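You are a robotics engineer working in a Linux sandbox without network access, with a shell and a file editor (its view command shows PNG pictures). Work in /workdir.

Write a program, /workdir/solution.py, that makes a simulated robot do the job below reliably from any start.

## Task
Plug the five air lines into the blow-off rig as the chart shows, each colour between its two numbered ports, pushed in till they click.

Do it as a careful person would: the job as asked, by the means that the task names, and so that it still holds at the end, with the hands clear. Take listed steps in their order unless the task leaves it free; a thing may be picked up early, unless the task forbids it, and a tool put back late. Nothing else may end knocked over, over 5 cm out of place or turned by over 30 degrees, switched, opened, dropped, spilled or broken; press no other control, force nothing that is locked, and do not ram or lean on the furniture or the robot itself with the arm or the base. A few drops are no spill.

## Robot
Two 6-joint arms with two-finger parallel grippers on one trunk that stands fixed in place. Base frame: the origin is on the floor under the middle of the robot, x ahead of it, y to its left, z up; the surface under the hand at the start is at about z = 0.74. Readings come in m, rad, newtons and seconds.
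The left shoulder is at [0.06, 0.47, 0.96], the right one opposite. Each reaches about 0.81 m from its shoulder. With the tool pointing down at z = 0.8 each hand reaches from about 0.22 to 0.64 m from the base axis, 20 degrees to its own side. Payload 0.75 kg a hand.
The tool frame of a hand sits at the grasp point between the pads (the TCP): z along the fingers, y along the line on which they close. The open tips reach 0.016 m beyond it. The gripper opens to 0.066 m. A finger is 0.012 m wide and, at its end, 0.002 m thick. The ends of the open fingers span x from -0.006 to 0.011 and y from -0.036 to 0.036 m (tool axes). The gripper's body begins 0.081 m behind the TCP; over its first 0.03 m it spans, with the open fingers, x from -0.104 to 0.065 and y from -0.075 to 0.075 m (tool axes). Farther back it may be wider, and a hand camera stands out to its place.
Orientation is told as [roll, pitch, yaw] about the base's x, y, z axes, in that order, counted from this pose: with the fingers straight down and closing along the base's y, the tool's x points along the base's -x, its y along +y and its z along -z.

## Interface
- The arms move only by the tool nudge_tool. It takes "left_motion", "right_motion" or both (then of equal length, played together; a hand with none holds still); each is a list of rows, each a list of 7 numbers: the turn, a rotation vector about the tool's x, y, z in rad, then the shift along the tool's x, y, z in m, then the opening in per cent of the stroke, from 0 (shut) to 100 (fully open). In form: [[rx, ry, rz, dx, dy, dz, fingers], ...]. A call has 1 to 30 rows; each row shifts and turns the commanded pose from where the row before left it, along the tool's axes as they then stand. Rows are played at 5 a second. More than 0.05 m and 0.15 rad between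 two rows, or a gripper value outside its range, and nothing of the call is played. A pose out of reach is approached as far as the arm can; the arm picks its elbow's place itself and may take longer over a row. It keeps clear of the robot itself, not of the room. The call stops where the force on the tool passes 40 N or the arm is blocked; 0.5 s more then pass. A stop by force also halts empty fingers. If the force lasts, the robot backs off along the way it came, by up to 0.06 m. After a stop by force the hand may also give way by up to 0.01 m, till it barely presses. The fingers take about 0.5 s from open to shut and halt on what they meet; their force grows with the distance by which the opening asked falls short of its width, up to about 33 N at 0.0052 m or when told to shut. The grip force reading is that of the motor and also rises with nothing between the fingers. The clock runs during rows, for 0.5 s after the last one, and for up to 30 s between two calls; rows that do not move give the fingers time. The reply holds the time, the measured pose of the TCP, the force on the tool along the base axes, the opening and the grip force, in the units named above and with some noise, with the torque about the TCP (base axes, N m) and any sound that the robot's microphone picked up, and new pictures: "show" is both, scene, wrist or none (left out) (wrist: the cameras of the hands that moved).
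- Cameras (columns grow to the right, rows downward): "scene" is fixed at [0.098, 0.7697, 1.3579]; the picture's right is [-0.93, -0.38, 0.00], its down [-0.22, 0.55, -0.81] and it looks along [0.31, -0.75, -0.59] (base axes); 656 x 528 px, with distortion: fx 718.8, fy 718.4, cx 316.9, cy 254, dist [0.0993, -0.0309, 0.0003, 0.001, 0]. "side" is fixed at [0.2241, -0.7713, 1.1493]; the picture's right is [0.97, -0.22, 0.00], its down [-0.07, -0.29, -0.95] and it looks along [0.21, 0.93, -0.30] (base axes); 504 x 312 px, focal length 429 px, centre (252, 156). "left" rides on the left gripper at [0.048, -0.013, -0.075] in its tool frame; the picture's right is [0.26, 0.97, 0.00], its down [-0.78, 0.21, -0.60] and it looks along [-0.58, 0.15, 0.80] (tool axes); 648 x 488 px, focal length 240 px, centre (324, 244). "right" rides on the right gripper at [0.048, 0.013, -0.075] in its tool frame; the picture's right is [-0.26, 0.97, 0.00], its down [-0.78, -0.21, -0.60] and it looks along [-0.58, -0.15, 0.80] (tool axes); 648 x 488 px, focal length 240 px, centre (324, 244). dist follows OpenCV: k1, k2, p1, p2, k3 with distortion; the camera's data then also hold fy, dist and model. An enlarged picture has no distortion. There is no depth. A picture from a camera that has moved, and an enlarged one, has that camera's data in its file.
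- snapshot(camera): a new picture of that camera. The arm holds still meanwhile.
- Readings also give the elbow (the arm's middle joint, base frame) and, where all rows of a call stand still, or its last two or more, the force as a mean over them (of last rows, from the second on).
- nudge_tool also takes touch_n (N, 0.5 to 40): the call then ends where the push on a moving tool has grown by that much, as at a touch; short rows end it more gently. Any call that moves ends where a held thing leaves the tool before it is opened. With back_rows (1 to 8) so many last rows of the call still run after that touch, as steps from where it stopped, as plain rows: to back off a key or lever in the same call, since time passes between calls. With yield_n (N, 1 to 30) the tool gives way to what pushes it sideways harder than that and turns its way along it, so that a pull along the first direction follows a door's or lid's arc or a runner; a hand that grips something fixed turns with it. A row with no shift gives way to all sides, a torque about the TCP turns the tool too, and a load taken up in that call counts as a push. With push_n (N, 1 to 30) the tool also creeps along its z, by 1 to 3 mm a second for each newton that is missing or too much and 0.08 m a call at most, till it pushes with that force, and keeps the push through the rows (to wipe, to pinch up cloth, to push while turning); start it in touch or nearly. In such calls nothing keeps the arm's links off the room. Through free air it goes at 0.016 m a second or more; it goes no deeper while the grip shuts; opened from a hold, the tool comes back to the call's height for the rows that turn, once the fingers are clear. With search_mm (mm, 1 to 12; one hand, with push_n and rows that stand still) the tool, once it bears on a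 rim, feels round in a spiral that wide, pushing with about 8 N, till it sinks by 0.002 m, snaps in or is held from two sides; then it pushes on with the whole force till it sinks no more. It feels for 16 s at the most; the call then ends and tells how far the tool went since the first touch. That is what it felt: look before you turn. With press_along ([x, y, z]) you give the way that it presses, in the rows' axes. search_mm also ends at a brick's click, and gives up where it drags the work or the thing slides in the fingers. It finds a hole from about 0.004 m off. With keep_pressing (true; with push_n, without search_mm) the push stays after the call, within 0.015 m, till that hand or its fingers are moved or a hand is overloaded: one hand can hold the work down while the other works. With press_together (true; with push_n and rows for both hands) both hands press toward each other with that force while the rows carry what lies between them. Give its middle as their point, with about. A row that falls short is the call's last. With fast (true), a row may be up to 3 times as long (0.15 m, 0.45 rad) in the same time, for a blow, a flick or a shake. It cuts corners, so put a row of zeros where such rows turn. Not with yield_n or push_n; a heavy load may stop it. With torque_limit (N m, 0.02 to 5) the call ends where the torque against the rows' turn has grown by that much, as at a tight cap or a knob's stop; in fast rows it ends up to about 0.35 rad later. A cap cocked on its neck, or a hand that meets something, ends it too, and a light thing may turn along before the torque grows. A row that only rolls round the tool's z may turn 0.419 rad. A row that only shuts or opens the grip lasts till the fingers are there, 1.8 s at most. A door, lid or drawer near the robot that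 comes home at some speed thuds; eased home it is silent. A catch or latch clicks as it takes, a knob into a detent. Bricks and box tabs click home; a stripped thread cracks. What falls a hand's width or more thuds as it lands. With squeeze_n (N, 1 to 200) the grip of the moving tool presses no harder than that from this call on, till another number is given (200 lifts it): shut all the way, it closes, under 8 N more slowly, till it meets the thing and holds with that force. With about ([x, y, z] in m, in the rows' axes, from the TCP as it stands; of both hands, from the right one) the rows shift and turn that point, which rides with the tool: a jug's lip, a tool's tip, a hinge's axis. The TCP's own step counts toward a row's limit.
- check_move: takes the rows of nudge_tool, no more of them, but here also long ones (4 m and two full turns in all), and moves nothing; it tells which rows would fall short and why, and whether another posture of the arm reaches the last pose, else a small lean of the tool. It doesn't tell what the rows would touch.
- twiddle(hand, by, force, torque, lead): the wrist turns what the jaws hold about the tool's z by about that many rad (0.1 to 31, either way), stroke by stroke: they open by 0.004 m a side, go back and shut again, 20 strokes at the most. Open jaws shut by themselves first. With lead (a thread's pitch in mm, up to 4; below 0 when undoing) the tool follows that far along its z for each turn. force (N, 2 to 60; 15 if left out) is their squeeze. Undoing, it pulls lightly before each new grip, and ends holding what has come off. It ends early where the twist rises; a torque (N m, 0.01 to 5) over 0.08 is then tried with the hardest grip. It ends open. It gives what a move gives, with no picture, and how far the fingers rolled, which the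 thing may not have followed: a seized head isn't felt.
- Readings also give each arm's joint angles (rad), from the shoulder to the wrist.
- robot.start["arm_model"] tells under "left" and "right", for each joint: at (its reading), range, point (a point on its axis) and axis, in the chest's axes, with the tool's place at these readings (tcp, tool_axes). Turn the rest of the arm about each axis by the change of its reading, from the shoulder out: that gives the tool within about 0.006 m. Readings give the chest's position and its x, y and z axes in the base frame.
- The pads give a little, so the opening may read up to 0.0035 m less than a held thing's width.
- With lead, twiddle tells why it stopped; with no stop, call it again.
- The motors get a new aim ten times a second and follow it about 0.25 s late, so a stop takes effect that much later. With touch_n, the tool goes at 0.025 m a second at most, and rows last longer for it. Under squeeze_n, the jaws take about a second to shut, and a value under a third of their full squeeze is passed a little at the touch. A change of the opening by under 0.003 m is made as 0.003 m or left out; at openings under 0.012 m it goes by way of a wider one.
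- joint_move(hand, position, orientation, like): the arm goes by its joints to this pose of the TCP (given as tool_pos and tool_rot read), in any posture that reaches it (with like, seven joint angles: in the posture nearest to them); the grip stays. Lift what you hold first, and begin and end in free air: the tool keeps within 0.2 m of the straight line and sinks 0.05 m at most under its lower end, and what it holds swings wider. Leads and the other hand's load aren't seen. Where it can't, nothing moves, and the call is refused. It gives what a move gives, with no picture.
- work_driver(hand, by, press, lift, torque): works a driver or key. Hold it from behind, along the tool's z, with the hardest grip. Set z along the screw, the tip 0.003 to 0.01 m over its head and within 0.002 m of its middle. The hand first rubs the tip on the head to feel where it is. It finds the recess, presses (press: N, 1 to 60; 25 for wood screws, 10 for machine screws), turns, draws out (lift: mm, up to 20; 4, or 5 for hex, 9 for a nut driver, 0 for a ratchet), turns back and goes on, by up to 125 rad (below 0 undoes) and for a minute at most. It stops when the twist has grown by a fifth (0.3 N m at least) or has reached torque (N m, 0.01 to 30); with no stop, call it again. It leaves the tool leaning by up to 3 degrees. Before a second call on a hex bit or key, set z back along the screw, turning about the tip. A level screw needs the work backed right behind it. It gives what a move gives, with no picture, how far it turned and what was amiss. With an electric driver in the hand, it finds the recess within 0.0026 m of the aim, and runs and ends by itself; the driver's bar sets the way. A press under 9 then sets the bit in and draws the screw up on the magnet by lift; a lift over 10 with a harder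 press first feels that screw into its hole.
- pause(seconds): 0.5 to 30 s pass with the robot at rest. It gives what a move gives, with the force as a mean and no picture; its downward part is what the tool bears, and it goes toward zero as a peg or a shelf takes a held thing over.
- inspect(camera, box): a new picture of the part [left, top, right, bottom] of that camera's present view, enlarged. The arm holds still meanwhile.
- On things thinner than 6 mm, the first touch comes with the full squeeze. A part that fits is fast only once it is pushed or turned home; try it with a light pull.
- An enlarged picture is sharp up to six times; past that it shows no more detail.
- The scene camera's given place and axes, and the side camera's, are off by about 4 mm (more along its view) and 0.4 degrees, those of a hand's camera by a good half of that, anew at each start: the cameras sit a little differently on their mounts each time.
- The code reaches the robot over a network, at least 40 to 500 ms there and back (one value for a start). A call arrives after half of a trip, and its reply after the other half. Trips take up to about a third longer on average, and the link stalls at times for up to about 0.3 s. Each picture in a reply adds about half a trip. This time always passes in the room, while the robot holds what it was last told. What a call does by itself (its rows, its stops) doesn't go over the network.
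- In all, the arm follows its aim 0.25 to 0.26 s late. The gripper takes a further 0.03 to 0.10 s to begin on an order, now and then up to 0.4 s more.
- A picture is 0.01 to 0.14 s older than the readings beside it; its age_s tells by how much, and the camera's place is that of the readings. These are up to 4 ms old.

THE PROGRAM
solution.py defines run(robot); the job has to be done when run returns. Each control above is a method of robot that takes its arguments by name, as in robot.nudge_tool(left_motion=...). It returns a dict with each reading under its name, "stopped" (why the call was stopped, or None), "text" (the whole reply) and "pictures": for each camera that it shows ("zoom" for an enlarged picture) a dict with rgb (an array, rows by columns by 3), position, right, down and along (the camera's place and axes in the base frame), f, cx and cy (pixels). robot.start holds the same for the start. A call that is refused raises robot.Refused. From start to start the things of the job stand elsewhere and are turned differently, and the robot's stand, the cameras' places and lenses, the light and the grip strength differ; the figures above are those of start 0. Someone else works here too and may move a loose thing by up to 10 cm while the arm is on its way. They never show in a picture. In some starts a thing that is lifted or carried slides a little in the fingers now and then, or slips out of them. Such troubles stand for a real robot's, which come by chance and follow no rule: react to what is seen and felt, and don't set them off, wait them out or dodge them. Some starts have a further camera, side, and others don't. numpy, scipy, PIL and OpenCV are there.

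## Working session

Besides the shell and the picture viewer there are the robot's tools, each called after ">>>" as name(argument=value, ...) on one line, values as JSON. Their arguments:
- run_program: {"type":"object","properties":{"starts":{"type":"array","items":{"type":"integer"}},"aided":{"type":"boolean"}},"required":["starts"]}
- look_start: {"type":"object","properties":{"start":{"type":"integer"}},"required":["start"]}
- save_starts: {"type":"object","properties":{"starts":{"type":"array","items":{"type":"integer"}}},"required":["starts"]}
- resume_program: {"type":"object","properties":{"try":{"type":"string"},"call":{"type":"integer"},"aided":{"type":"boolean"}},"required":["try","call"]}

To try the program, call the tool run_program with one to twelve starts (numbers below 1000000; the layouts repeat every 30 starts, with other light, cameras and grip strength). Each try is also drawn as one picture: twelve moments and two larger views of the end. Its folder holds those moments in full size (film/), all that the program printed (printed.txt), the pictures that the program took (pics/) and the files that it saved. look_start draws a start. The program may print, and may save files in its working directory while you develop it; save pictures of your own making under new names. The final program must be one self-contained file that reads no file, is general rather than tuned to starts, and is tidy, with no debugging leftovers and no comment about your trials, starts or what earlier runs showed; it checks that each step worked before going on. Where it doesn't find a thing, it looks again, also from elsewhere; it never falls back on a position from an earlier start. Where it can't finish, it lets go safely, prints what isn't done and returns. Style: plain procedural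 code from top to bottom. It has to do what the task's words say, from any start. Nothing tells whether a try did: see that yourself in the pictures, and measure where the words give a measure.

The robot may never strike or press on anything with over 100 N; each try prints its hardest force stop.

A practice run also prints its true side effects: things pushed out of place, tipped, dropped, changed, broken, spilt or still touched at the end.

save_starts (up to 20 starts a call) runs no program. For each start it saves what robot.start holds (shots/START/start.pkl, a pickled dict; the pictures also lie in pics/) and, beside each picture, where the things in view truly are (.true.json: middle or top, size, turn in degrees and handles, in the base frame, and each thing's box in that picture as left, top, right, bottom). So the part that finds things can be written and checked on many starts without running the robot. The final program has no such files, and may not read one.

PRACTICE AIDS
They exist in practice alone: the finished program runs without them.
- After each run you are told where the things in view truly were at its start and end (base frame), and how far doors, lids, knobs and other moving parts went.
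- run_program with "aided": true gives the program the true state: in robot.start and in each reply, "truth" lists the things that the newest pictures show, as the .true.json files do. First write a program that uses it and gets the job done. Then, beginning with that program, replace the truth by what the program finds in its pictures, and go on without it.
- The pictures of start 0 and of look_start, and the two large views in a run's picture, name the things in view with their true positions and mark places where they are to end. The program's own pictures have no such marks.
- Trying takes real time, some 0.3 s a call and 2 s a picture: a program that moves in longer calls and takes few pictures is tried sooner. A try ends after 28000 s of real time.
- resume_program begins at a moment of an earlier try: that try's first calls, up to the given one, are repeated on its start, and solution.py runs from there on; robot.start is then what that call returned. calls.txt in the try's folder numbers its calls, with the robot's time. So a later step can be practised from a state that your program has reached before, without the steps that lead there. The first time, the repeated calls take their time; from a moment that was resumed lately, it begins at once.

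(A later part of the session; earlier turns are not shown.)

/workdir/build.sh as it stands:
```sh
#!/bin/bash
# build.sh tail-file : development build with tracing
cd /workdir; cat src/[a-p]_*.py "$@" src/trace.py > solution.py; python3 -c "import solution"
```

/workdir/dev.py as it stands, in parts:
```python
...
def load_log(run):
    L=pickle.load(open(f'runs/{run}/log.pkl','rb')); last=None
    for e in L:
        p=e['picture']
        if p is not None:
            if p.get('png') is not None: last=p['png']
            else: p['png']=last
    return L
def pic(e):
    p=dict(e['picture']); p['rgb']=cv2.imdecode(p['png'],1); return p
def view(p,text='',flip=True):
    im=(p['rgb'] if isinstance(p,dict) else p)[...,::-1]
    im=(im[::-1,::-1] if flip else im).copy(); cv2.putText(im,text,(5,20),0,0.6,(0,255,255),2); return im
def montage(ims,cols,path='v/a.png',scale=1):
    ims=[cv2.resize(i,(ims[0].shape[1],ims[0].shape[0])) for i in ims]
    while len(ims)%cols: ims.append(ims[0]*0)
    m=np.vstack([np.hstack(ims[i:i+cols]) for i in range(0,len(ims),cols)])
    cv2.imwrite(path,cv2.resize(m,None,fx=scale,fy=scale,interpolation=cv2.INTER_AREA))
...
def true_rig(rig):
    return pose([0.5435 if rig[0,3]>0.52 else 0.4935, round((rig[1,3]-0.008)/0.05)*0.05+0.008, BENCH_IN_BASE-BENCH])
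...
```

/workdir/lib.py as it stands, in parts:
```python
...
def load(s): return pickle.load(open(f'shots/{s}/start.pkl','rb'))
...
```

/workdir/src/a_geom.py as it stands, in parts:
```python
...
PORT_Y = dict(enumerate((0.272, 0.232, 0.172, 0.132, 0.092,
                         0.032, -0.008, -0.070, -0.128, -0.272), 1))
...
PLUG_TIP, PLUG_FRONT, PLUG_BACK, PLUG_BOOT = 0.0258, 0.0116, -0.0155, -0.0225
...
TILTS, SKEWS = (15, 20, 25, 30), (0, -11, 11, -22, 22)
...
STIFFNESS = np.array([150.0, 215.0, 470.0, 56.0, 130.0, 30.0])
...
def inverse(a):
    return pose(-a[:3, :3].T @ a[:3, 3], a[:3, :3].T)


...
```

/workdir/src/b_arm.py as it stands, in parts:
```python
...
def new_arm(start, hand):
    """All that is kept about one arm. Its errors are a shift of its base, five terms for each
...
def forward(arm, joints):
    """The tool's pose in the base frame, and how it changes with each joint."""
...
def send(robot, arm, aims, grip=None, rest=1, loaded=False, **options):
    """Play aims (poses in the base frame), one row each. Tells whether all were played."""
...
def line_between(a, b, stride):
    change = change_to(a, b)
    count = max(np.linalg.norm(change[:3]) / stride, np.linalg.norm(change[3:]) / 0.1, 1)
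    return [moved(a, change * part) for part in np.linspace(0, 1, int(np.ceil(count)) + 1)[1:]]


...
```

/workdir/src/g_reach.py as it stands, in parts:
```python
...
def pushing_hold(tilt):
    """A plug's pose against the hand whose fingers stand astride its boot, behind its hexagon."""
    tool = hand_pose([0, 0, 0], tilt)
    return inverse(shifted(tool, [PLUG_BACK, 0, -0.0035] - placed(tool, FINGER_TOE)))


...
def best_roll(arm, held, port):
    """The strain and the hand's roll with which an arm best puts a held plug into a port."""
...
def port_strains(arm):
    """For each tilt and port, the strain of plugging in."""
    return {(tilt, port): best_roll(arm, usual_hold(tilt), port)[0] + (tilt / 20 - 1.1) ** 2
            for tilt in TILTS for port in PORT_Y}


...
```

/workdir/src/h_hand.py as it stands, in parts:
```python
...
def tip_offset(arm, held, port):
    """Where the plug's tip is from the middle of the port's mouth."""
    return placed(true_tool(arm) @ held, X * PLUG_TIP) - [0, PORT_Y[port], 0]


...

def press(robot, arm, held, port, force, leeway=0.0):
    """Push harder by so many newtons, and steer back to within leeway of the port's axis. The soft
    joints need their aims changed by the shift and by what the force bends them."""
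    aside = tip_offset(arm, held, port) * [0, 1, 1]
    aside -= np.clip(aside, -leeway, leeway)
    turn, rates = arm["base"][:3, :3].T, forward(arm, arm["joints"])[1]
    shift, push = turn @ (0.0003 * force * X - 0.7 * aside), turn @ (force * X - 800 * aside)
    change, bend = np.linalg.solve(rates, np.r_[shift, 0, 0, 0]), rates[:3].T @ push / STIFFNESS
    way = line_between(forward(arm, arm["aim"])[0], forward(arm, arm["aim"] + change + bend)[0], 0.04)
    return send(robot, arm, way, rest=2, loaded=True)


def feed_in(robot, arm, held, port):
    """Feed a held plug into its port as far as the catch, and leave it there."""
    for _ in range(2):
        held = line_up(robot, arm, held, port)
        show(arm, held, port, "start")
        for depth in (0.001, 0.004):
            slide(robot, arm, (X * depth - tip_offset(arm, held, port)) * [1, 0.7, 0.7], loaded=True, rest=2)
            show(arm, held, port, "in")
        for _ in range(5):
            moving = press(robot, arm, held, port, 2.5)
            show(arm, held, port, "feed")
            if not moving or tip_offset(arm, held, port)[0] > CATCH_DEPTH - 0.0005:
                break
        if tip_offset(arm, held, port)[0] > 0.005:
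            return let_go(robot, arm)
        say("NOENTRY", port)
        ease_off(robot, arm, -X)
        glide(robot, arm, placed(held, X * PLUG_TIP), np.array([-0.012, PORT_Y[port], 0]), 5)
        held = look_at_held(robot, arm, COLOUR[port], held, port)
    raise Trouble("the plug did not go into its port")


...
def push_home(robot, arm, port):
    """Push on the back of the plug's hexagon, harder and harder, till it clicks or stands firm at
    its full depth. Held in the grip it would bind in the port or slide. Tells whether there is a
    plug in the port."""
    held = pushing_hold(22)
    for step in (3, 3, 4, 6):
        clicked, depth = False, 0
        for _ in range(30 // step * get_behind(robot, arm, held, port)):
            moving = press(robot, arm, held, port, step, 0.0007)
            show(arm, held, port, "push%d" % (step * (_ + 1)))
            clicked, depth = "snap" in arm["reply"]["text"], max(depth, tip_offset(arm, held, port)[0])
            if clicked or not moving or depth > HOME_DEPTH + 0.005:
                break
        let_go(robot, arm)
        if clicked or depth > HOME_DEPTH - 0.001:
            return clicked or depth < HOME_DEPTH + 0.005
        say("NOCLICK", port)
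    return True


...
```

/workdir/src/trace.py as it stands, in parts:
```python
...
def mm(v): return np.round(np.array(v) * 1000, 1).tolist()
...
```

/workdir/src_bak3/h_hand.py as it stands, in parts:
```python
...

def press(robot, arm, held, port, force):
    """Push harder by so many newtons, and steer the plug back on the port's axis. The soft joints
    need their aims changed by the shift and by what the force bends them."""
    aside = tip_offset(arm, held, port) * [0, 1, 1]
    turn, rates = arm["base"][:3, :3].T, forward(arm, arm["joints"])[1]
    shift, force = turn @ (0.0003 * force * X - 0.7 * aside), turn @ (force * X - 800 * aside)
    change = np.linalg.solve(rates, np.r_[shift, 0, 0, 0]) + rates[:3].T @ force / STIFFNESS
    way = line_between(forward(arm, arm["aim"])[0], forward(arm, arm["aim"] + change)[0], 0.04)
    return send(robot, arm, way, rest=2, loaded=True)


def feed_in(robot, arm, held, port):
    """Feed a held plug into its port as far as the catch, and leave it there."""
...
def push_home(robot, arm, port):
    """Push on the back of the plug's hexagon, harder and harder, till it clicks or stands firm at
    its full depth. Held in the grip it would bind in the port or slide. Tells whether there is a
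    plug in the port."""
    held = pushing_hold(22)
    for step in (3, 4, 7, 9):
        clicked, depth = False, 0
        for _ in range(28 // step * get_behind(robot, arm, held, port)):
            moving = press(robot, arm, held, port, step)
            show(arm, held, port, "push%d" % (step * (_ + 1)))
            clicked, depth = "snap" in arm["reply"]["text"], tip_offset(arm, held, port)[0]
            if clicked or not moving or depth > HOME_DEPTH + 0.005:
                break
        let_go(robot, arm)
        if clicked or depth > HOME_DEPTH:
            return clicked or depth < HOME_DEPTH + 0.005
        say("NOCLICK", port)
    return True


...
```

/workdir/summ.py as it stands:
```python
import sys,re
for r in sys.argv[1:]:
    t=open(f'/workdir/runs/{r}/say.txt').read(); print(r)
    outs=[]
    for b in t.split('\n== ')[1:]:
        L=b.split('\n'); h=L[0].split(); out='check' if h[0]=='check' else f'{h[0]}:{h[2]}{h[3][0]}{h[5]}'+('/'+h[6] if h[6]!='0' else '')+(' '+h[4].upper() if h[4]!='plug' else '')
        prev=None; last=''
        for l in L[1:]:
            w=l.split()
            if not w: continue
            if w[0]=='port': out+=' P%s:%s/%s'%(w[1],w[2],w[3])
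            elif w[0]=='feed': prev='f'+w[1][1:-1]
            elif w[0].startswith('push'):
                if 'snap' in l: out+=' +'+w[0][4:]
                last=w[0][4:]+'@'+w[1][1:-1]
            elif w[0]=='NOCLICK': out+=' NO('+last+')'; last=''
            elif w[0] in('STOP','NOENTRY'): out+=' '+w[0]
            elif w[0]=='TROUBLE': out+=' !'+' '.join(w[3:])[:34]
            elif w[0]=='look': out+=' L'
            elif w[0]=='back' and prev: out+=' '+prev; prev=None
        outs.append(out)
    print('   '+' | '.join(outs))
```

>>> resume_program(try="025_start6", call=590)

```text
start 6: the program ran to its end; ended at 1015 s after 16 calls; force stops 0; side effects: ar black line a is still touched; picture: runs/027_start6/film.png
truly, at the start (base frame, m): green air line middle [0.393, 0.127, 0.743]; green air plug middle [0.504, 0.181, 0.747], turned 105.0 degrees; green air plug middle [0.516, 0.135, 0.747], turned 105.0 degrees; blue air line middle [0.379, 0.067, 0.743]; blue air plug middle [0.501, 0.083, 0.747], turned 87.0 degrees; blue air plug middle [0.498, 0.035, 0.747], turned 86.0 degrees; yellow air line middle [0.394, -0.083, 0.743]; yellow air plug middle [0.499, -0.019, 0.747], turned 110.0 degrees; yellow air plug middle [0.516, -0.064, 0.747], turned 110.0 degrees; red air line middle [0.351, -0.179, 0.743]; red air plug middle [0.461, -0.123, 0.747], turned 107.0 degrees; red air plug middle [0.474, -0.169, 0.747], turned 103.0 degrees; black air line middle [0.329, -0.242, 0.744]; black air plug middle [0.448, -0.272, 0.747], turned 65.0 degrees; black air plug middle [0.428, -0.316, 0.747], turned 64.0 degrees; bored steel block middle [0.342, -0.435, 0.758], turned -87.0 degrees
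truly, at the end (base frame, m): green air line middle [0.446, 0.1, 0.757]; green air plug middle [0.531, 0.19, 0.78], turned 90.0 degrees; green air plug middle [0.531, -0.01, 0.78], turned 89.0 degrees; blue air line middle [0.467, 0.131, 0.77]; blue air plug middle [0.53, 0.23, 0.78], turned 90.0 degrees; blue air plug middle [0.531, 0.13, 0.78], turned 90.0 degrees; yellow air line middle [0.427, -0.052, 0.762]; yellow air plug middle [0.531, 0.05, 0.78], turned 90.0 degrees; yellow air plug middle [0.531, -0.17, 0.78], turned 90.0 degrees; red air line middle [0.424, -0.024, 0.76]; red air plug middle [0.531, 0.09, 0.78], turned 90.0 degrees; red air plug middle [0.531, -0.112, 0.78], turned 90.0 degrees; black air line middle [0.393, -0.14, 0.753]; black air plug middle [0.531, -0.05, 0.78], turned 91.0 degrees; black air plug middle [0.427, -0.313, 0.747], turned 28.0 degrees; air line chart middle [0.73, -0.047, 0.873], turned -88.0 degrees
```

```bash
cd /workdir && cut -c1-130 runs/027_start6/say.txt | head -70; python3 -c "
from dev import *
montage([view(pic(e)) for e in load_log('027_start6') if e['tag']=='side'],4,scale=0.6)"
```

```text
VARIANT 13 -1.5 14
   back [-8.1, -2.5, 3.4] [-0.2, -0.1] [-14.6, -11.8, 3.1] [-0.05, -0.04, 0.03] [2.1, 9.4, -3.4, 3.3, -5.2, -3.8]  []
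   near [1.1, 1.0, 0.1] [-0.3, 0.1] [-16.1, -13.2, 2.5] [0.24, -0.29, -0.09] [1.0, 9.4, -3.1, 1.5, 0.3, -4.2]  []
   push3 [7.0, 0.0, -0.1] [-0.1, 0.0] [-16.53, -10.02, 2.77] [0.16, -0.3, -0.01] [-8.9, 7.1, -6.9, -3.1, -5.0, -2.6]  []
   push6 [8.1, -0.0, 0.5] [0.0, 0.0] [-23.75, -13.26, 2.61] [0.25, -0.21, -0.06] [-17.2, 4.9, -5.1, -4.4, -14.1, -2.2]  []
   push9 [8.8, -0.1, 0.4] [-0.1, 0.0] [-18.11, -5.41, 4.12] [-0.29, 0.3, 0.15] [-25.3, 6.0, -9.6, -10.2, -14.7, -2.5]  []
   push12 [9.9, 0.3, 0.3] [0.1, 0.2] [-20.5, -5.28, 4.09] [-0.25, 0.54, 0.2] [-32.7, 5.6, -12.7, -17.7, -15.0, 5.2]  []
   push15 [10.5, -0.3, -0.5] [0.2, 0.1] [-34.21, -13.89, 3.86] [0.26, -0.14, 0.06] [-42.7, 3.1, -11.7, -14.6, -22.9, -0.8]  []
   push18 [14.5, -2.1, 0.7] [-0.1, 0.3] [-27.57, -6.83, 3.82] [-0.13, 0.15, 0.24] [-44.4, -0.1, -12.7, -20.5, -23.5, 2.8]  ['heard
```

View /workdir/v/a.png

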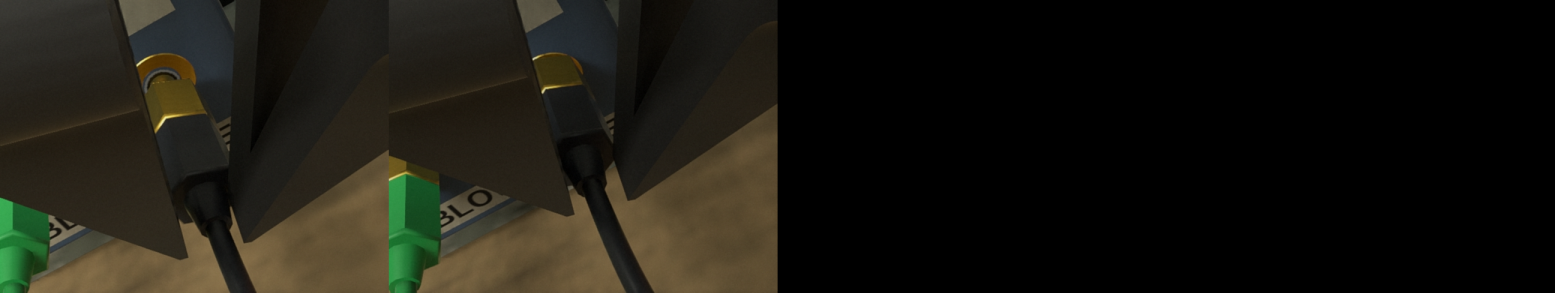

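```bash
cd /workdir && cat > ed.py <<'EOF'
def sub(path,old,new):
    s=open(path).read(); assert s.count(old)==1,(path,old[:40],s.count(old)); open(path,'w').write(s.replace(old,new))
def between(path,a,b,new):
    s=open(path).read(); i=s.index(a); j=s.index(b,i); open(path,'w').write(s[:i]+new+s[j:])
EOF
python3 - <<'EOF'
from ed import *
between('src/h_hand.py','def press(','def feed_in(','''def press(robot, arm, held, port, force):
    """Push harder by so many newtons, and steer the plug back on the port's axis. The soft joints
    need their aims changed by the shift and by what the force bends them."""
    aside = tip_offset(arm, held, port) * [0, 1, 1]
    turn, rates = arm["base"][:3, :3].T, forward(arm, arm["joints"])[1]
    shift, force = turn @ (0.0003 * force * X - 0.7 * aside), turn @ (force * X - 800 * aside)
    change = np.linalg.solve(rates, np.r_[shift, 0, 0, 0]) + rates[:3].T @ force / STIFFNESS
    way = line_between(forward(arm, arm["aim"])[0], forward(arm, arm["aim"] + change)[0], 0.04)
    return send(robot, arm, way, rest=2, loaded=True)


''')
sub('src/h_hand.py','''    held = pushing_hold(22)
    for step in (3, 3, 4, 6):
        clicked, depth = False, 0
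''','''    for tilt, step in ((14, 3), (22, 3), (12, 4), (18, 5)):
        held, clicked, depth = pushing_hold(tilt), False, 0
''')
sub('src/h_hand.py','press(robot, arm, held, port, step, 0.0007)','press(robot, arm, held, port, step)')
sub('src/g_reach.py','[PLUG_BACK, 0, -0.0035]','[PLUG_BACK, 0, -0.00015 * tilt]')
sub('src/m_main.py','pushing_hold(22)','pushing_hold(14)')
EOF
./build.sh; python3 - <<'EOF'
from dev import *
lay=pickle.load(open('layouts.pkl','rb')); st=pickle.load(open('shots/0/start.pkl','rb')); seen=set()
for s in range(30):
    rig=true_rig(lay[s][0]); key=tuple(mm(rig[:2,3]))
    print(s,key,end='; ')
    if key in seen: continue
    seen.add(key); arms=[new_arm(st,h) for h in ('left','right')]; print()
    for a in arms:
        a['base']=inverse(rig); a['strains']=port_strains(a)
        print('   ',a['hand'],' '.join('%d:%.1f/%.1f'%(p,min(a['strains'][t,p] for t in TILTS),best_roll(a,pushing_hold(14),p)[0]) for p in PORT_Y if min(a['strains'][t,p] for t in TILTS)<9))
EOF
```

```text
0 (543.5, 58.0); 
    left 1:0.1/0.0 2:0.0/0.0 3:0.0/0.0 4:0.0/0.0 5:0.0/0.0 6:0.1/0.0 7:0.1/0.2 8:0.7/0.6 9:1.5/1.7
    right 6:1.9/inf 7:1.2/1.3 8:0.3/0.3 9:0.1/0.1 10:0.0/0.0
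1 (543.5, 8.0); 
    left 1:0.0/0.0 2:0.0/0.0 3:0.0/0.0 4:0.0/0.0 5:0.0/0.0 6:0.2/0.2 7:0.5/0.4 8:1.3/1.5
    right 6:1.1/1.1 7:0.5/0.4 8:0.1/0.2 9:0.0/0.0 10:0.0/0.0
2 (543.5, 58.0); 3 (543.5, 8.0); 4 (543.5, 8.0); 5 (493.5, 108.0); 
    left 1:0.3/0.2 2:0.1/0.0 3:0.1/0.0 4:0.0/0.0 5:0.0/0.0 6:0.0/0.0 7:0.0/0.0 8:0.1/0.0 9:0.2/0.3
    right 7:1.3/1.4 8:0.4/0.4 9:0.1/0.1 10:0.0/0.0
6 (543.5, -42.0); 
    left 1:0.0/0.0 2:0.0/0.0 3:0.0/0.0 4:0.1/0.0 5:0.1/0.2 6:0.6/0.6 7:1.2/1.3
    right 4:1.9/inf 5:1.2/1.3 6:0.4/0.3 7:0.1/0.2 8:0.0/0.0 9:0.0/0.0 10:0.0/0.0
7 (543.5, 8.0); 8 (543.5, 8.0); 9 (543.5, -42.0); 10 (543.5, -92.0); 
    left 1:0.0/0.0 2:0.0/0.0 3:0.1/0.0 4:0.2/0.2 5:0.5/0.4 6:1.3/1.5
    right 3:1.7/2.1 4:1.1/1.1 5:0.5/0.4 6:0.1/0.2 7:0.0/0.0 8:0.0/0.0 9:0.0/0.0 10:0.1/0.0
11 (543.5, 8.0); 12 (493.5, 8.0); 
    left 1:0.1/0.0 2:0.0/0.0 3:0.0/0.0 4:0.0/0.0 5:0.0/0.0 6:0.1/0.0 7:0.2/0.2 8:0.9/0.7 9:1.8/2.0
    right 5:1.3/1.4 6:0.5/0.4 7:0.2/0.2 8:0.0/0.0 9:0.0/0.0 10:0.1/0.0
13 (543.5, -42.0); 14 (543.5, 8.0); 15 (543.5, 108.0); 
    left 1:0.1/0.0 2:0.1/0.0 3:0.0/0.0 4:0.0/0.0 5:0.0/0.0 6:0.0/0.0 7:0.0/0.0 8:0.2/0.2 9:0.8/0.7
    right 8:1.1/1.0 9:0.2/0.3 10:0.0/0.0
16 (543.5, 8.0); 17 (543.5, -42.0); 18 (493.5, -92.0); 
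    left 1:0.0/0.0 2:0.0/0.0 3:0.0/0.0 4:0.1/0.0 5:0.2/0.2 6:0.8/0.6 7:1.3/1.4
    right 3:1.1/1.0 4:0.5/0.4 5:0.2/0.2 6:0.0/0.0 7:0.0/0.0 8:0.0/0.0 9:0.0/0.0 10:0.2/0.1
19 (543.5, 108.0); 20 (543.5, 8.0); 21 (543.5, 8.0); 22 (543.5, 58.0); 23 (543.5, 8.0); 24 (543.5, -42.0); 25 (493.5, -92.0); 26 (543.5, 8.0); 27 (543.5, 8.0); 28 (543.5, 58.0); 29 (543.5, 8.0); 
```

>>> run_program(starts=[1,4,7,9,10,12,19,25], aided=true)

```text
start 1: the program ran to its end; ended at 1222 s after 672 calls; force stops 0; side effects: none; picture: runs/028_start1/film.png
truly, at the start (base frame, m): green air line middle [0.397, 0.27, 0.743]; green air plug middle [0.518, 0.25, 0.747], turned 70.0 degrees; green air plug middle [0.502, 0.205, 0.747], turned 70.0 degrees; blue air line middle [0.362, 0.133, 0.743]; blue air plug middle [0.484, 0.119, 0.747], turned 72.0 degrees; blue air plug middle [0.469, 0.073, 0.747], turned 72.0 degrees; yellow air line middle [0.371, 0.008, 0.743]; yellow air plug middle [0.493, 0.025, 0.747], turned 87.0 degrees; yellow air plug middle [0.491, -0.023, 0.747], turned 87.0 degrees; red air line middle [0.356, -0.083, 0.743]; red air plug middle [0.478, -0.067, 0.747], turned 86.0 degrees; red air plug middle [0.475, -0.115, 0.747], turned 86.0 degrees; black air line middle [0.381, -0.217, 0.743]; black air plug middle [0.494, -0.167, 0.747], turned 102.0 degrees; black air plug middle [0.504, -0.214, 0.747], turned 102.0 degrees; bored steel block middle [0.342, -0.385, 0.758], turned -87.0 degrees
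truly, at the end (base frame, m): green air line middle [0.422, 0.144, 0.762]; green air plug middle [0.531, 0.24, 0.78], turned 90.0 degrees; green air plug middle [0.531, 0.04, 0.78], turned 90.0 degrees; blue air line middle [0.431, 0.184, 0.762]; blue air plug middle [0.531, 0.28, 0.78], turned 90.0 degrees; blue air plug middle [0.531, 0.18, 0.78], turned 90.0 degrees; yellow air line middle [0.436, 0.018, 0.763]; yellow air plug middle [0.531, 0.1, 0.78], turned 90.0 degrees; yellow air plug middle [0.531, -0.12, 0.78], turned 90.0 degrees; red air line middle [0.422, 0.039, 0.762]; red air plug middle [0.531, 0.14, 0.78], turned 90.0 degrees; red air plug middle [0.531, -0.062, 0.78], turned 90.0 degrees; black air line middle [0.434, -0.13, 0.762]; black air plug middle [0.531, 0.0, 0.78], turned 91.0 degrees; black air plug middle [0.532, -0.264, 0.78], turned 90.0 degrees; bored steel block middle [0.342, -0.385, 0.758], turned -87.0 degrees
END [] t 1221.5

start 4: the program ran to its end; ended at 1276 s after 662 calls; force stops 2, the hardest at 40 N; side effects: none; picture: runs/028_start4/film.png
truly, at the start (base frame, m): green air line middle [0.355, 0.328, 0.743]; green air plug middle [0.475, 0.297, 0.747], turned 64.0 degrees; green air plug middle [0.454, 0.254, 0.747], turned 64.0 degrees; blue air line middle [0.385, 0.223, 0.743]; blue air plug middle [0.499, 0.178, 0.747], turned 58.0 degrees; blue air plug middle [0.474, 0.138, 0.747], turned 58.0 degrees; yellow air line middle [0.354, 0.056, 0.743]; yellow air plug middle [0.475, 0.037, 0.747], turned 70.0 degrees; yellow air plug middle [0.459, -0.008, 0.747], turned 70.0 degrees; red air line middle [0.317, -0.091, 0.743]; red air plug middle [0.44, -0.088, 0.747], turned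 80.0 degrees; red air plug middle [0.432, -0.135, 0.747], turned 80.0 degrees; black air line middle [0.278, -0.258, 0.743]; black air plug middle [0.378, -0.186, 0.747], turned 114.0 degrees; black air plug middle [0.398, -0.229, 0.747], turned 114.0 degrees; bored steel block middle [0.342, -0.385, 0.758], turned -87.0 degrees
truly, at the end (base frame, m): green air line middle [0.424, 0.154, 0.763]; green air plug middle [0.531, 0.24, 0.78], turned 90.0 degrees; green air plug middle [0.531, 0.04, 0.78], turned 89.0 degrees; blue air line middle [0.418, 0.21, 0.761]; blue air plug middle [0.531, 0.28, 0.78], turned 90.0 degrees; blue air plug middle [0.531, 0.18, 0.78], turned 90.0 degrees; yellow air line middle [0.43, 0.001, 0.76]; yellow air plug middle [0.531, 0.1, 0.78], turned 90.0 degrees; yellow air plug middle [0.531, -0.12, 0.78], turned 90.0 degrees; red air line middle [0.422, 0.033, 0.761]; red air plug middle [0.531, 0.14, 0.78], turned 90.0 degrees; red air plug middle [0.531, -0.062, 0.78], turned 90.0 degrees; black air line middle [0.434, -0.131, 0.762]; black air plug middle [0.531, 0.0, 0.78], turned 91.0 degrees; black air plug middle [0.531, -0.264, 0.78], turned 90.0 degrees; bored steel block middle [0.342, -0.385, 0.758], turned -87.0 degrees
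END [] t 1275.6

start 7: the program ran to its end; ended at 1230 s after 707 calls; force stops 1, the hardest at 40 N; side effects: none; picture: runs/028_start7/film.png
truly, at the start (base frame, m): green air line middle [0.369, 0.278, 0.743]; green air plug middle [0.485, 0.239, 0.747], turned 60.0 degrees; green air plug middle [0.462, 0.197, 0.747], turned 60.0 degrees; blue air line middle [0.379, 0.045, 0.743]; blue air plug middle [0.46, 0.138, 0.747], turned 127.0 degrees; blue air plug middle [0.491, 0.097, 0.747], turned 127.0 degrees; yellow air line middle [0.365, 0.08, 0.744]; yellow air plug middle [0.481, 0.042, 0.747], turned 63.0 degrees; yellow air plug middle [0.46, 0.001, 0.747], turned 59.0 degrees; red air line middle [0.326, -0.091, 0.743]; red air plug middle [0.449, -0.078, 0.747], turned 85.0 degrees; red air plug middle [0.445, -0.125, 0.747], turned 85.0 degrees; black air line middle [0.313, -0.226, 0.743]; black air plug middle [0.423, -0.17, 0.747], turned 106.0 degrees; black air plug middle [0.436, -0.216, 0.747], turned 106.0 degrees; bored steel block middle [0.342, -0.385, 0.758], turned -87.0 degrees
truly, at the end (base frame, m): green air line middle [0.422, 0.137, 0.758]; green air plug middle [0.531, 0.24, 0.78], turned 91.0 degrees; green air plug middle [0.531, 0.04, 0.78], turned 89.0 degrees; blue air line middle [0.461, 0.16, 0.768]; blue air plug middle [0.531, 0.28, 0.78], turned 91.0 degrees; blue air plug middle [0.531, 0.18, 0.78], turned 90.0 degrees; yellow air line middle [0.457, 0.016, 0.77]; yellow air plug middle [0.531, -0.12, 0.78], turned 90.0 degrees; yellow air plug middle [0.531, 0.1, 0.78], turned 90.0 degrees; red air line middle [0.422, 0.039, 0.761]; red air plug middle [0.531, 0.14, 0.78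], turned 90.0 degrees; red air plug middle [0.531, -0.062, 0.78], turned 90.0 degrees; black air line middle [0.434, -0.133, 0.761]; black air plug middle [0.531, 0.0, 0.78], turned 92.0 degrees; black air plug middle [0.531, -0.264, 0.78], turned 90.0 degrees; bored steel block middle [0.342, -0.385, 0.758], turned -87.0 degrees
NOCLICK 1; TROUBLE 7 9 the plug is not where it was seen; TROUBLE 8 9 the plug is not where it was seen; TROUBLE 9 9 the plug is not where it was seen; TROUBLE 12 9 the plug is not where it was seen; TROUBLE 13 9 the plug is not where it was seen; END [] t 1229.7

start 9: the program ran to its end; ended at 867 s after 628 calls; force stops 2, the hardest at 40 N; side effects: none; picture: runs/028_start9/film.png
truly, at the start (base frame, m): green air line middle [0.348, 0.194, 0.743]; green air plug middle [0.468, 0.211, 0.747], turned 93.0 degrees; green air plug middle [0.468, 0.163, 0.747], turned 82.0 degrees; blue air line middle [0.368, 0.113, 0.743]; blue air plug middle [0.491, 0.11, 0.747], turned 77.0 degrees; blue air plug middle [0.481, 0.063, 0.747], turned 77.0 degrees; yellow air line middle [0.352, -0.099, 0.743]; yellow air plug middle [0.456, -0.033, 0.747], turned 111.0 degrees; yellow air plug middle [0.473, -0.078, 0.747], turned 111.0 degrees; red air line middle [0.311, -0.176, 0.743]; red air plug middle [0.428, -0.137, 0.747], turned 97.0 degrees; red air plug middle [0.434, -0.185, 0.747], turned 97.0 degrees; black air line middle [0.303, -0.23, 0.744]; black air plug middle [0.425, -0.243, 0.747], turned 73.0 degrees; black air plug middle [0.411, -0.289, 0.747], turned 73.0 degrees; bored steel block middle [0.342, -0.435, 0.758], turned -87.0 degrees
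truly, at the end (base frame, m): green air line middle [0.425, 0.108, 0.763]; green air plug middle [0.531, 0.19, 0.78], turned 89.0 degrees; green air plug middle [0.531, -0.01, 0.78], turned 89.0 degrees; blue air line middle [0.416, 0.165, 0.761]; blue air plug middle [0.531, 0.23, 0.78], turned 90.0 degrees; blue air plug middle [0.531, 0.13, 0.78], turned 89.0 degrees; yellow air line middle [0.428, -0.049, 0.764]; yellow air plug middle [0.531, 0.05, 0.78], turned 91.0 degrees; yellow air plug middle [0.531, -0.17, 0.78], turned 90.0 degrees; red air line middle [0.422, -0.017, 0.761]; red air plug middle [0.531, 0.09, 0.78], turned 91.0 degrees; red air plug middle [0.531, -0.112, 0.78], turned 90.0 degrees; black air line middle [0.434, -0.18, 0.762]; black air plug middle [0.531, -0.05, 0.78], turned 91.0 degrees; black air plug middle [0.531, -0.314, 0.78], turned 90.0 degrees; bored steel block middle [0.342, -0.435, 0.758], turned -87.0 degrees
NOCLICK 6; NOCLICK 6; NOCLICK 6; NOCLICK 3; END [] t 866.9

start 10: the program ran to its end; ended at 1898 s after 1202 calls; force stops 14, the hardest at 42 N; side effects: none; picture: runs/028_start10/film.png
truly, at the start (base frame, m): green air line middle [0.293, 0.172, 0.743]; green air plug middle [0.412, 0.141, 0.747], turned 64.0 degrees; green air plug middle [0.391, 0.098, 0.747], turned 64.0 degrees; blue air line middle [0.37, -0.036, 0.743]; blue air plug middle [0.465, 0.035, 0.747], turned 105.0 degrees; blue air plug middle [0.493, -0.006, 0.747], turned 117.0 degrees; yellow air line middle [0.337, -0.078, 0.746]; yellow air plug middle [0.462, -0.068, 0.747], turned 81.0 degrees; yellow air plug middle [0.45, -0.116, 0.747], turned 85.0 degrees; red air line middle [0.317, -0.137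, 0.743]; red air plug middle [0.432, -0.181, 0.747], turned 58.0 degrees; red air plug middle [0.407, -0.222, 0.747], turned 58.0 degrees; black air line middle [0.3, -0.349, 0.743]; black air plug middle [0.402, -0.28, 0.747], turned 113.0 degrees; black air plug middle [0.42, -0.324, 0.747], turned 113.0 degrees; bored steel block middle [0.342, -0.485, 0.758], turned -87.0 degrees
truly, at the end (base frame, m): green air line middle [0.461, -0.005, 0.771]; green air plug middle [0.531, -0.06, 0.78], turned 89.0 degrees; green air plug middle [0.531, 0.139, 0.78], turned 92.0 degrees; blue air line middle [0.413, 0.131, 0.761]; blue air plug middle [0.531, 0.18, 0.78], turned 90.0 degrees; blue air plug middle [0.531, 0.08, 0.78], turned 90.0 degrees; yellow air line middle [0.437, -0.115, 0.762]; yellow air plug middle [0.531, -0.22, 0.78], turned 90.0 degrees; yellow air plug middle [0.531, 0.0, 0.78], turned 91.0 degrees; red air line middle [0.421, -0.063, 0.772]; red air plug middle [0.531, 0.04, 0.78], turned 90.0 degrees; red air plug middle [0.531, -0.162, 0.78], turned 90.0 degrees; black air line middle [0.448, -0.204, 0.763]; black air plug middle [0.531, -0.1, 0.78], turned 89.0 degrees; black air plug middle [0.531, -0.364, 0.78], turned 91.0 degrees; bored steel block middle [0.342, -0.485, 0.758], turned -87.0 degrees
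TROUBLE 0 6 the plug did not stay in its port; NOCLICK 6; TROUBLE 2 2 the fingers missed the plug; TROUBLE 3 2 the fingers missed the plug; TROUBLE 4 2 the plug sits badly in the hand; NOENTRY 4; NOENTRY 4; TROUBLE 8 4 the plug did not go into its port; NOCLICK 4; TROUBLE 12 10 the plug did not stay in its port; NOENTRY 10; NOENTRY 10; TROUBLE 13 10 the plug did not go into its port; TROUBLE 14 10 the plug did not stay in its port; TROUBLE 17 10 the fingers have no room at the plug; TROUBLE 18 2 the fingers missed the plug; TROUBLE 19 10 the fingers have no room at the plug; TROUBLE 20 2 the fingers missed the hose; END [] t 1898.3

start 12: the program ran to its end; ended at 797 s after 577 calls; force stops 0; side effects: none; picture: runs/028_start12/film.png
truly, at the start (base frame, m): green air line middle [0.331, 0.285, 0.743]; green air plug middle [0.453, 0.297, 0.747], turned 85.0 degrees; green air plug middle [0.449, 0.25, 0.747], turned 85.0 degrees; blue air line middle [0.319, 0.21, 0.743]; blue air plug middle [0.442, 0.206, 0.747], turned 77.0 degrees; blue air plug middle [0.431, 0.159, 0.747], turned 77.0 degrees; yellow air line middle [0.327, -0.02, 0.743]; yellow air plug middle [0.434, 0.041, 0.747], turned 109.0 degrees; yellow air plug middle [0.449, -0.005, 0.747], turned 109.0 degrees; red air line middle [0.298, -0.099, 0.743]; red air plug middle [0.421, -0.092, 0.747], turned 82.0 degrees; red air plug middle [0.415, -0.14, 0.747], turned 82.0 degrees; black air line middle [0.275, -0.198, 0.743]; black air plug middle [0.398, -0.186, 0.747], turned 84.0 degrees; black air plug middle [0.393, -0.234, 0.747], turned 84.0 degrees; bored steel block middle [0.292, -0.385, 0.758], turned -87.0 degrees
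truly, at the end (base frame, m): green air line middle [0.372, 0.14, 0.762]; green air plug middle [0.481, 0.24, 0.78], turned 90.0 degrees; green air plug middle [0.481, 0.04, 0.78], turned 89.0 degrees; blue air line middle [0.364, 0.234, 0.759]; blue air plug middle [0.481, 0.28, 0.78], turned 90.0 degrees; blue air plug middle [0.481, 0.18, 0.78], turned 89.0 degrees; yellow air line middle [0.377, 0.0, 0.761]; yellow air plug middle [0.481, 0.1, 0.78], turned 90.0 degrees; yellow air plug middle [0.481, -0.12, 0.78], turned 89.0 degrees; red air line middle [0.373, 0.028, 0.76]; red air plug middle [0.481, 0.14, 0.78], turned 90.0 degrees; red air plug middle [0.481, -0.062, 0.78], turned 90.0 degrees; black air line middle [0.383, -0.13, 0.763]; black air plug middle [0.481, 0.0, 0.78], turned 92.0 degrees; black air plug middle [0.481, -0.264, 0.78], turned 89.0 degrees; bored steel block middle [0.292, -0.385, 0.758], turned -87.0 degrees
END [] t 797.0

start 19: the program ran to its end; ended at 796 s after 554 calls; force stops 0; side effects: none; picture: runs/028_start19/film.png
truly, at the start (base frame, m): green air line middle [0.355, 0.444, 0.743]; green air plug middle [0.464, 0.387, 0.747], turned 51.0 degrees; green air plug middle [0.434, 0.35, 0.747], turned 51.0 degrees; blue air line middle [0.364, 0.25, 0.743]; blue air plug middle [0.486, 0.237, 0.747], turned 73.0 degrees; blue air plug middle [0.472, 0.191, 0.747], turned 73.0 degrees; yellow air line middle [0.344, 0.158, 0.743]; yellow air plug middle [0.464, 0.128, 0.747], turned 65.0 degrees; yellow air plug middle [0.443, 0.085, 0.747], turned 65.0 degrees; red air line middle [0.321, 0.003, 0.743]; red air plug middle [0.443, 0.016, 0.747], turned 85.0 degrees; red air plug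 middle [0.439, -0.032, 0.747], turned 85.0 degrees; black air line middle [0.279, -0.081, 0.743]; black air plug middle [0.402, -0.077, 0.747], turned 81.0 degrees; black air plug middle [0.394, -0.124, 0.747], turned 81.0 degrees; bored steel block middle [0.342, -0.285, 0.758], turned -87.0 degrees
truly, at the end (base frame, m): green air line middle [0.425, 0.256, 0.762]; green air plug middle [0.531, 0.34, 0.78], turned 90.0 degrees; green air plug middle [0.531, 0.14, 0.78], turned 90.0 degrees; blue air line middle [0.417, 0.313, 0.761]; blue air plug middle [0.531, 0.38, 0.78], turned 91.0 degrees; blue air plug middle [0.532, 0.28, 0.78], turned 90.0 degrees; yellow air line middle [0.429, 0.1, 0.762]; yellow air plug middle [0.531, 0.2, 0.78], turned 90.0 degrees; yellow air plug middle [0.531, -0.02, 0.78], turned 90.0 degrees; red air line middle [0.422, 0.133, 0.76]; red air plug middle [0.531, 0.24, 0.78], turned 90.0 degrees; red air plug middle [0.531, 0.038, 0.78], turned 89.0 degrees; black air line middle [0.434, -0.029, 0.762]; black air plug middle [0.531, 0.1, 0.78], turned 90.0 degrees; black air plug middle [0.532, -0.164, 0.78], turned 90.0 degrees; bored steel block middle [0.432, -0.295, 0.758], turned -174.0 degrees
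END [] t 796.5

start 25: the program ran to its end; ended at 883 s after 619 calls; force stops 2, the hardest at 40 N; side effects: none; picture: runs/028_start25/film.png
truly, at the start (base frame, m): green air line middle [0.33, 0.088, 0.744]; green air plug middle [0.434, 0.155, 0.747], turned 111.0 degrees; green air plug middle [0.451, 0.11, 0.747], turned 110.0 degrees; blue air line middle [0.342, 0.02, 0.744]; blue air plug middle [0.466, 0.023, 0.747], turned 83.0 degrees; blue air plug middle [0.457, -0.024, 0.747], turned 78.0 degrees; yellow air line middle [0.292, -0.103, 0.743]; yellow air plug middle [0.41, -0.069, 0.747], turned 95.0 degrees; yellow air plug middle [0.414, -0.117, 0.747], turned 95.0 degrees; red air line middle [0.276, -0.24, 0.744]; red air plug middle [0.395, -0.202, 0.747], turned 99.0 degrees; red air plug middle [0.396, -0.247, 0.747], turned 99.0 degrees; black air line middle [0.307, -0.304, 0.744]; black air plug middle [0.426, -0.337, 0.747], turned 65.0 degrees; black air plug middle [0.404, -0.38, 0.747], turned 62.0 degrees; air line chart middle [0.681, -0.088, 0.873], turned -88.0 degrees
truly, at the end (base frame, m): green air line middle [0.372, 0.041, 0.76]; green air plug middle [0.481, 0.14, 0.78], turned 90.0 degrees; green air plug middle [0.481, -0.06, 0.78], turned 89.0 degrees; blue air line middle [0.372, 0.135, 0.76]; blue air plug middle [0.481, 0.081, 0.78], turned 89.0 degrees; blue air plug middle [0.481, 0.18, 0.78], turned 90.0 degrees; yellow air line middle [0.375, -0.108, 0.76]; yellow air plug middle [0.481, 0.0, 0.78], turned 91.0 degrees; yellow air plug middle [0.482, -0.22, 0.78], turned 90.0 degrees; red air line middle [0.371, -0.063, 0.762]; red air plug middle [0.481, 0.04, 0.78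], turned 91.0 degrees; red air plug middle [0.481, -0.162, 0.78], turned 90.0 degrees; black air line middle [0.384, -0.229, 0.76]; black air plug middle [0.481, -0.1, 0.78], turned 93.0 degrees; black air plug middle [0.481, -0.364, 0.78], turned 89.0 degrees; bored steel block middle [0.292, -0.485, 0.758], turned -87.0 degrees
NOCLICK 4; NOCLICK 10; END [] t 883.4
```

```bash
cd /workdir && rm -rf src_bak4 && cp -r src src_bak4 && python3 summ.py 028_start{1,4,7,9,10,12,19,25} | sed -E 's/ P[0-9]+:0\.[3-9][0-9]?\/1(2\.[5-9]|[34]\.[0-9])//g; s/ f[789]\.[0-9]//g'
```

```text
028_start1
   0:5l25 +15 L | 1:6l20 +18 L L L L L | 2:2l25 +18 L L L L L | 3:1l20/11 +18 L | 4:3l20 +18 L | 5:4r20 LAY | 6:4l20 +15 L | 7:8r25 +15 | 8:9l20 LAY L | 9:9r20 +15 | 10:7r25 +18 | 11:10r20 +15 | check
028_start4
   0:5l25 +18 | 1:6l20 +18 L L | 2:2l20 +18 L L | 3:1l20 +18 | 4:3l40/-22 LAY | 5:3l20 +15 | 6:4r20 LAY | 7:4l25 +15 | 8:9l30 LAY | 9:9r20 +15 | 10:8r25 +15 | 11:7r30 +18 | 12:10r20 STOP +21 | check P5:0.62/12.1 STOP
028_start7
   0:6l20 +21 | 1:2l20 +18 | 2:1l20 STOP NO(24@10.4) +21 | 3:3l20 +18 | 4:4l30/-11 +18 | 5:5l25 +18 | 6:8r25 +15 | 7:9l20 LAY !the plug is not where it was seen | 8:9l20 LAY !the plug is not where it was seen | 9:9l20 LAY !the plug is not where it was seen | 10:10r15 +18 | 11:7r15 +18 | 12:9l20 LAY !the plug is not where it was seen | 13:9l20 LAY !the plug is not where it was seen | 14:9l10 TUG | 15:9l20 LAY | 16:9l20 LAY | 17:9l25 TUG | 18:9r15 +15 | check P7:0.29/13.7
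028_start9
   0:6l20 STOP NO(24@4.6) STOP NO(27@4.7) STOP NO(28@7.8) +15 | 1:2l20 +18 | 2:1l20 +21 | 3:3l20 STOP NO(21@7.2) +18 | 4:5r20 +18 | 5:4r25 STOP +15 | 6:9r25 +18 | 7:8r20 +15 | 8:7r25 +18 | 9:10r15 +18 | check
028_start10
   0:6l25 !the plug did not stay in its port L | 1:6l25 STOP STOP NO(24@10.6) +15 L | 2:2r30/11 LAY STOP !the fingers missed the plug STOP L L | 3:2r40 LAY STOP STOP STOP STOP !the fingers missed the plug L L | 4:2r40 LAY STOP !the plug sits badly in the hand | 5:1l25 +18 L | 6:3l30 +18 L | 7:5r25 f5.9 +12 | 8:4r20 NOENTRY NOENTRY !the plug did not go into its port | 9:9r15 +18 | 10:4l25/-11 STOP NO(21@10.1) +24 L | 11:7r15 +21 | 12:10r15 !the plug did not stay in its port | 13:10r30/22 NOENTRY NOENTRY !the plug did not go into its port | 14:10r15 !the plug did not stay in its port | 15:2r30 LAY | 16:8r20 +15 | 17:10r25/22 !the fingers have no room at the pl | 18:2l15/-22 !the fingers missed the plug | 19:10r20/22 !the fingers have no room at the pl | 20:2r25 TUG !the fingers missed the hose | 21:10r25 TUG | 22:2l15/-11 +18 | 23:10r15 +21 | check P6:0.02/12.2 P7:0.02/13.0 STOP STOP P8:0.08/12.2 P9:0.07/3.6 STOP STOP P10:0.07/13.5 STOP
028_start12
   0:4l30/-11 +15 | 1:5l25 +15 | 2:8r20 +15 | 3:9r25 +15 | 4:6l20 +18 | 5:1l20 LAY | 6:2l20 +21 | 7:1l15 +18 | 8:3l15 +18 | 9:7r20 +18 | 10:10r20 +15 | check
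028_start19
   0:6l20 +18 | 1:2l15 +18 | 2:1l15 +18 | 3:3l20 +18 | 4:5l20 +18 | 5:4l20 +18 | 6:9l20 +18 | 7:8l30 +18 | 8:7l25 +15 | 9:10r20 +18 | check
028_start25
   0:3r20 LAY | 1:1l25 +15 | 2:6l30 +18 | 3:2l20 +18 | 4:3l25 +18 | 5:5r20 +15 | 6:4r15 STOP NO(24@10.2) +12 | 7:9r20 +21 | 8:8r20 +18 | 9:7r30/11 +18 | 10:10r15 STOP NO(24@11.1) +18 | check
```

```bash
cd /workdir && wc -l src/*.py solution.py && cat build.sh && ls runs
```

```text
   100 src/a_geom.py
   216 src/b_arm.py
    94 src/c_fit.py
   118 src/d_rig.py
    70 src/e_plug.py
   221 src/f_find.py
   265 src/g_reach.py
   335 src/h_hand.py
    98 src/m_main.py
    46 src/trace.py
  1563 solution.py
  3126 total
#!/bin/bash
# build.sh tail-file : development build with tracing
cd /workdir; cat src/[a-p]_*.py "$@" src/trace.py > solution.py; python3 -c "import solution"
003_start0
004_start0
004_start1
004_start2
004_start3
005_start0
006_start1
007_start1
008_start0
009_start0
010_start0
011_start0
012_start0
012_start10
012_start14
012_start15
013_start0
014_start0
014_start15
014_start18
014_start6
015_start0
016_start0
017_start0
018_start0
019_start0
020_start0
021_start0
022_start0
023_start0
023_start18
023_start6
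024_start15
024_start18
024_start21
024_start24
024_start5
024_start6
025_start6
026_start6
027_start6
028_start1
028_start10
028_start12
028_start19
028_start25
028_start4
028_start7
028_start9
```

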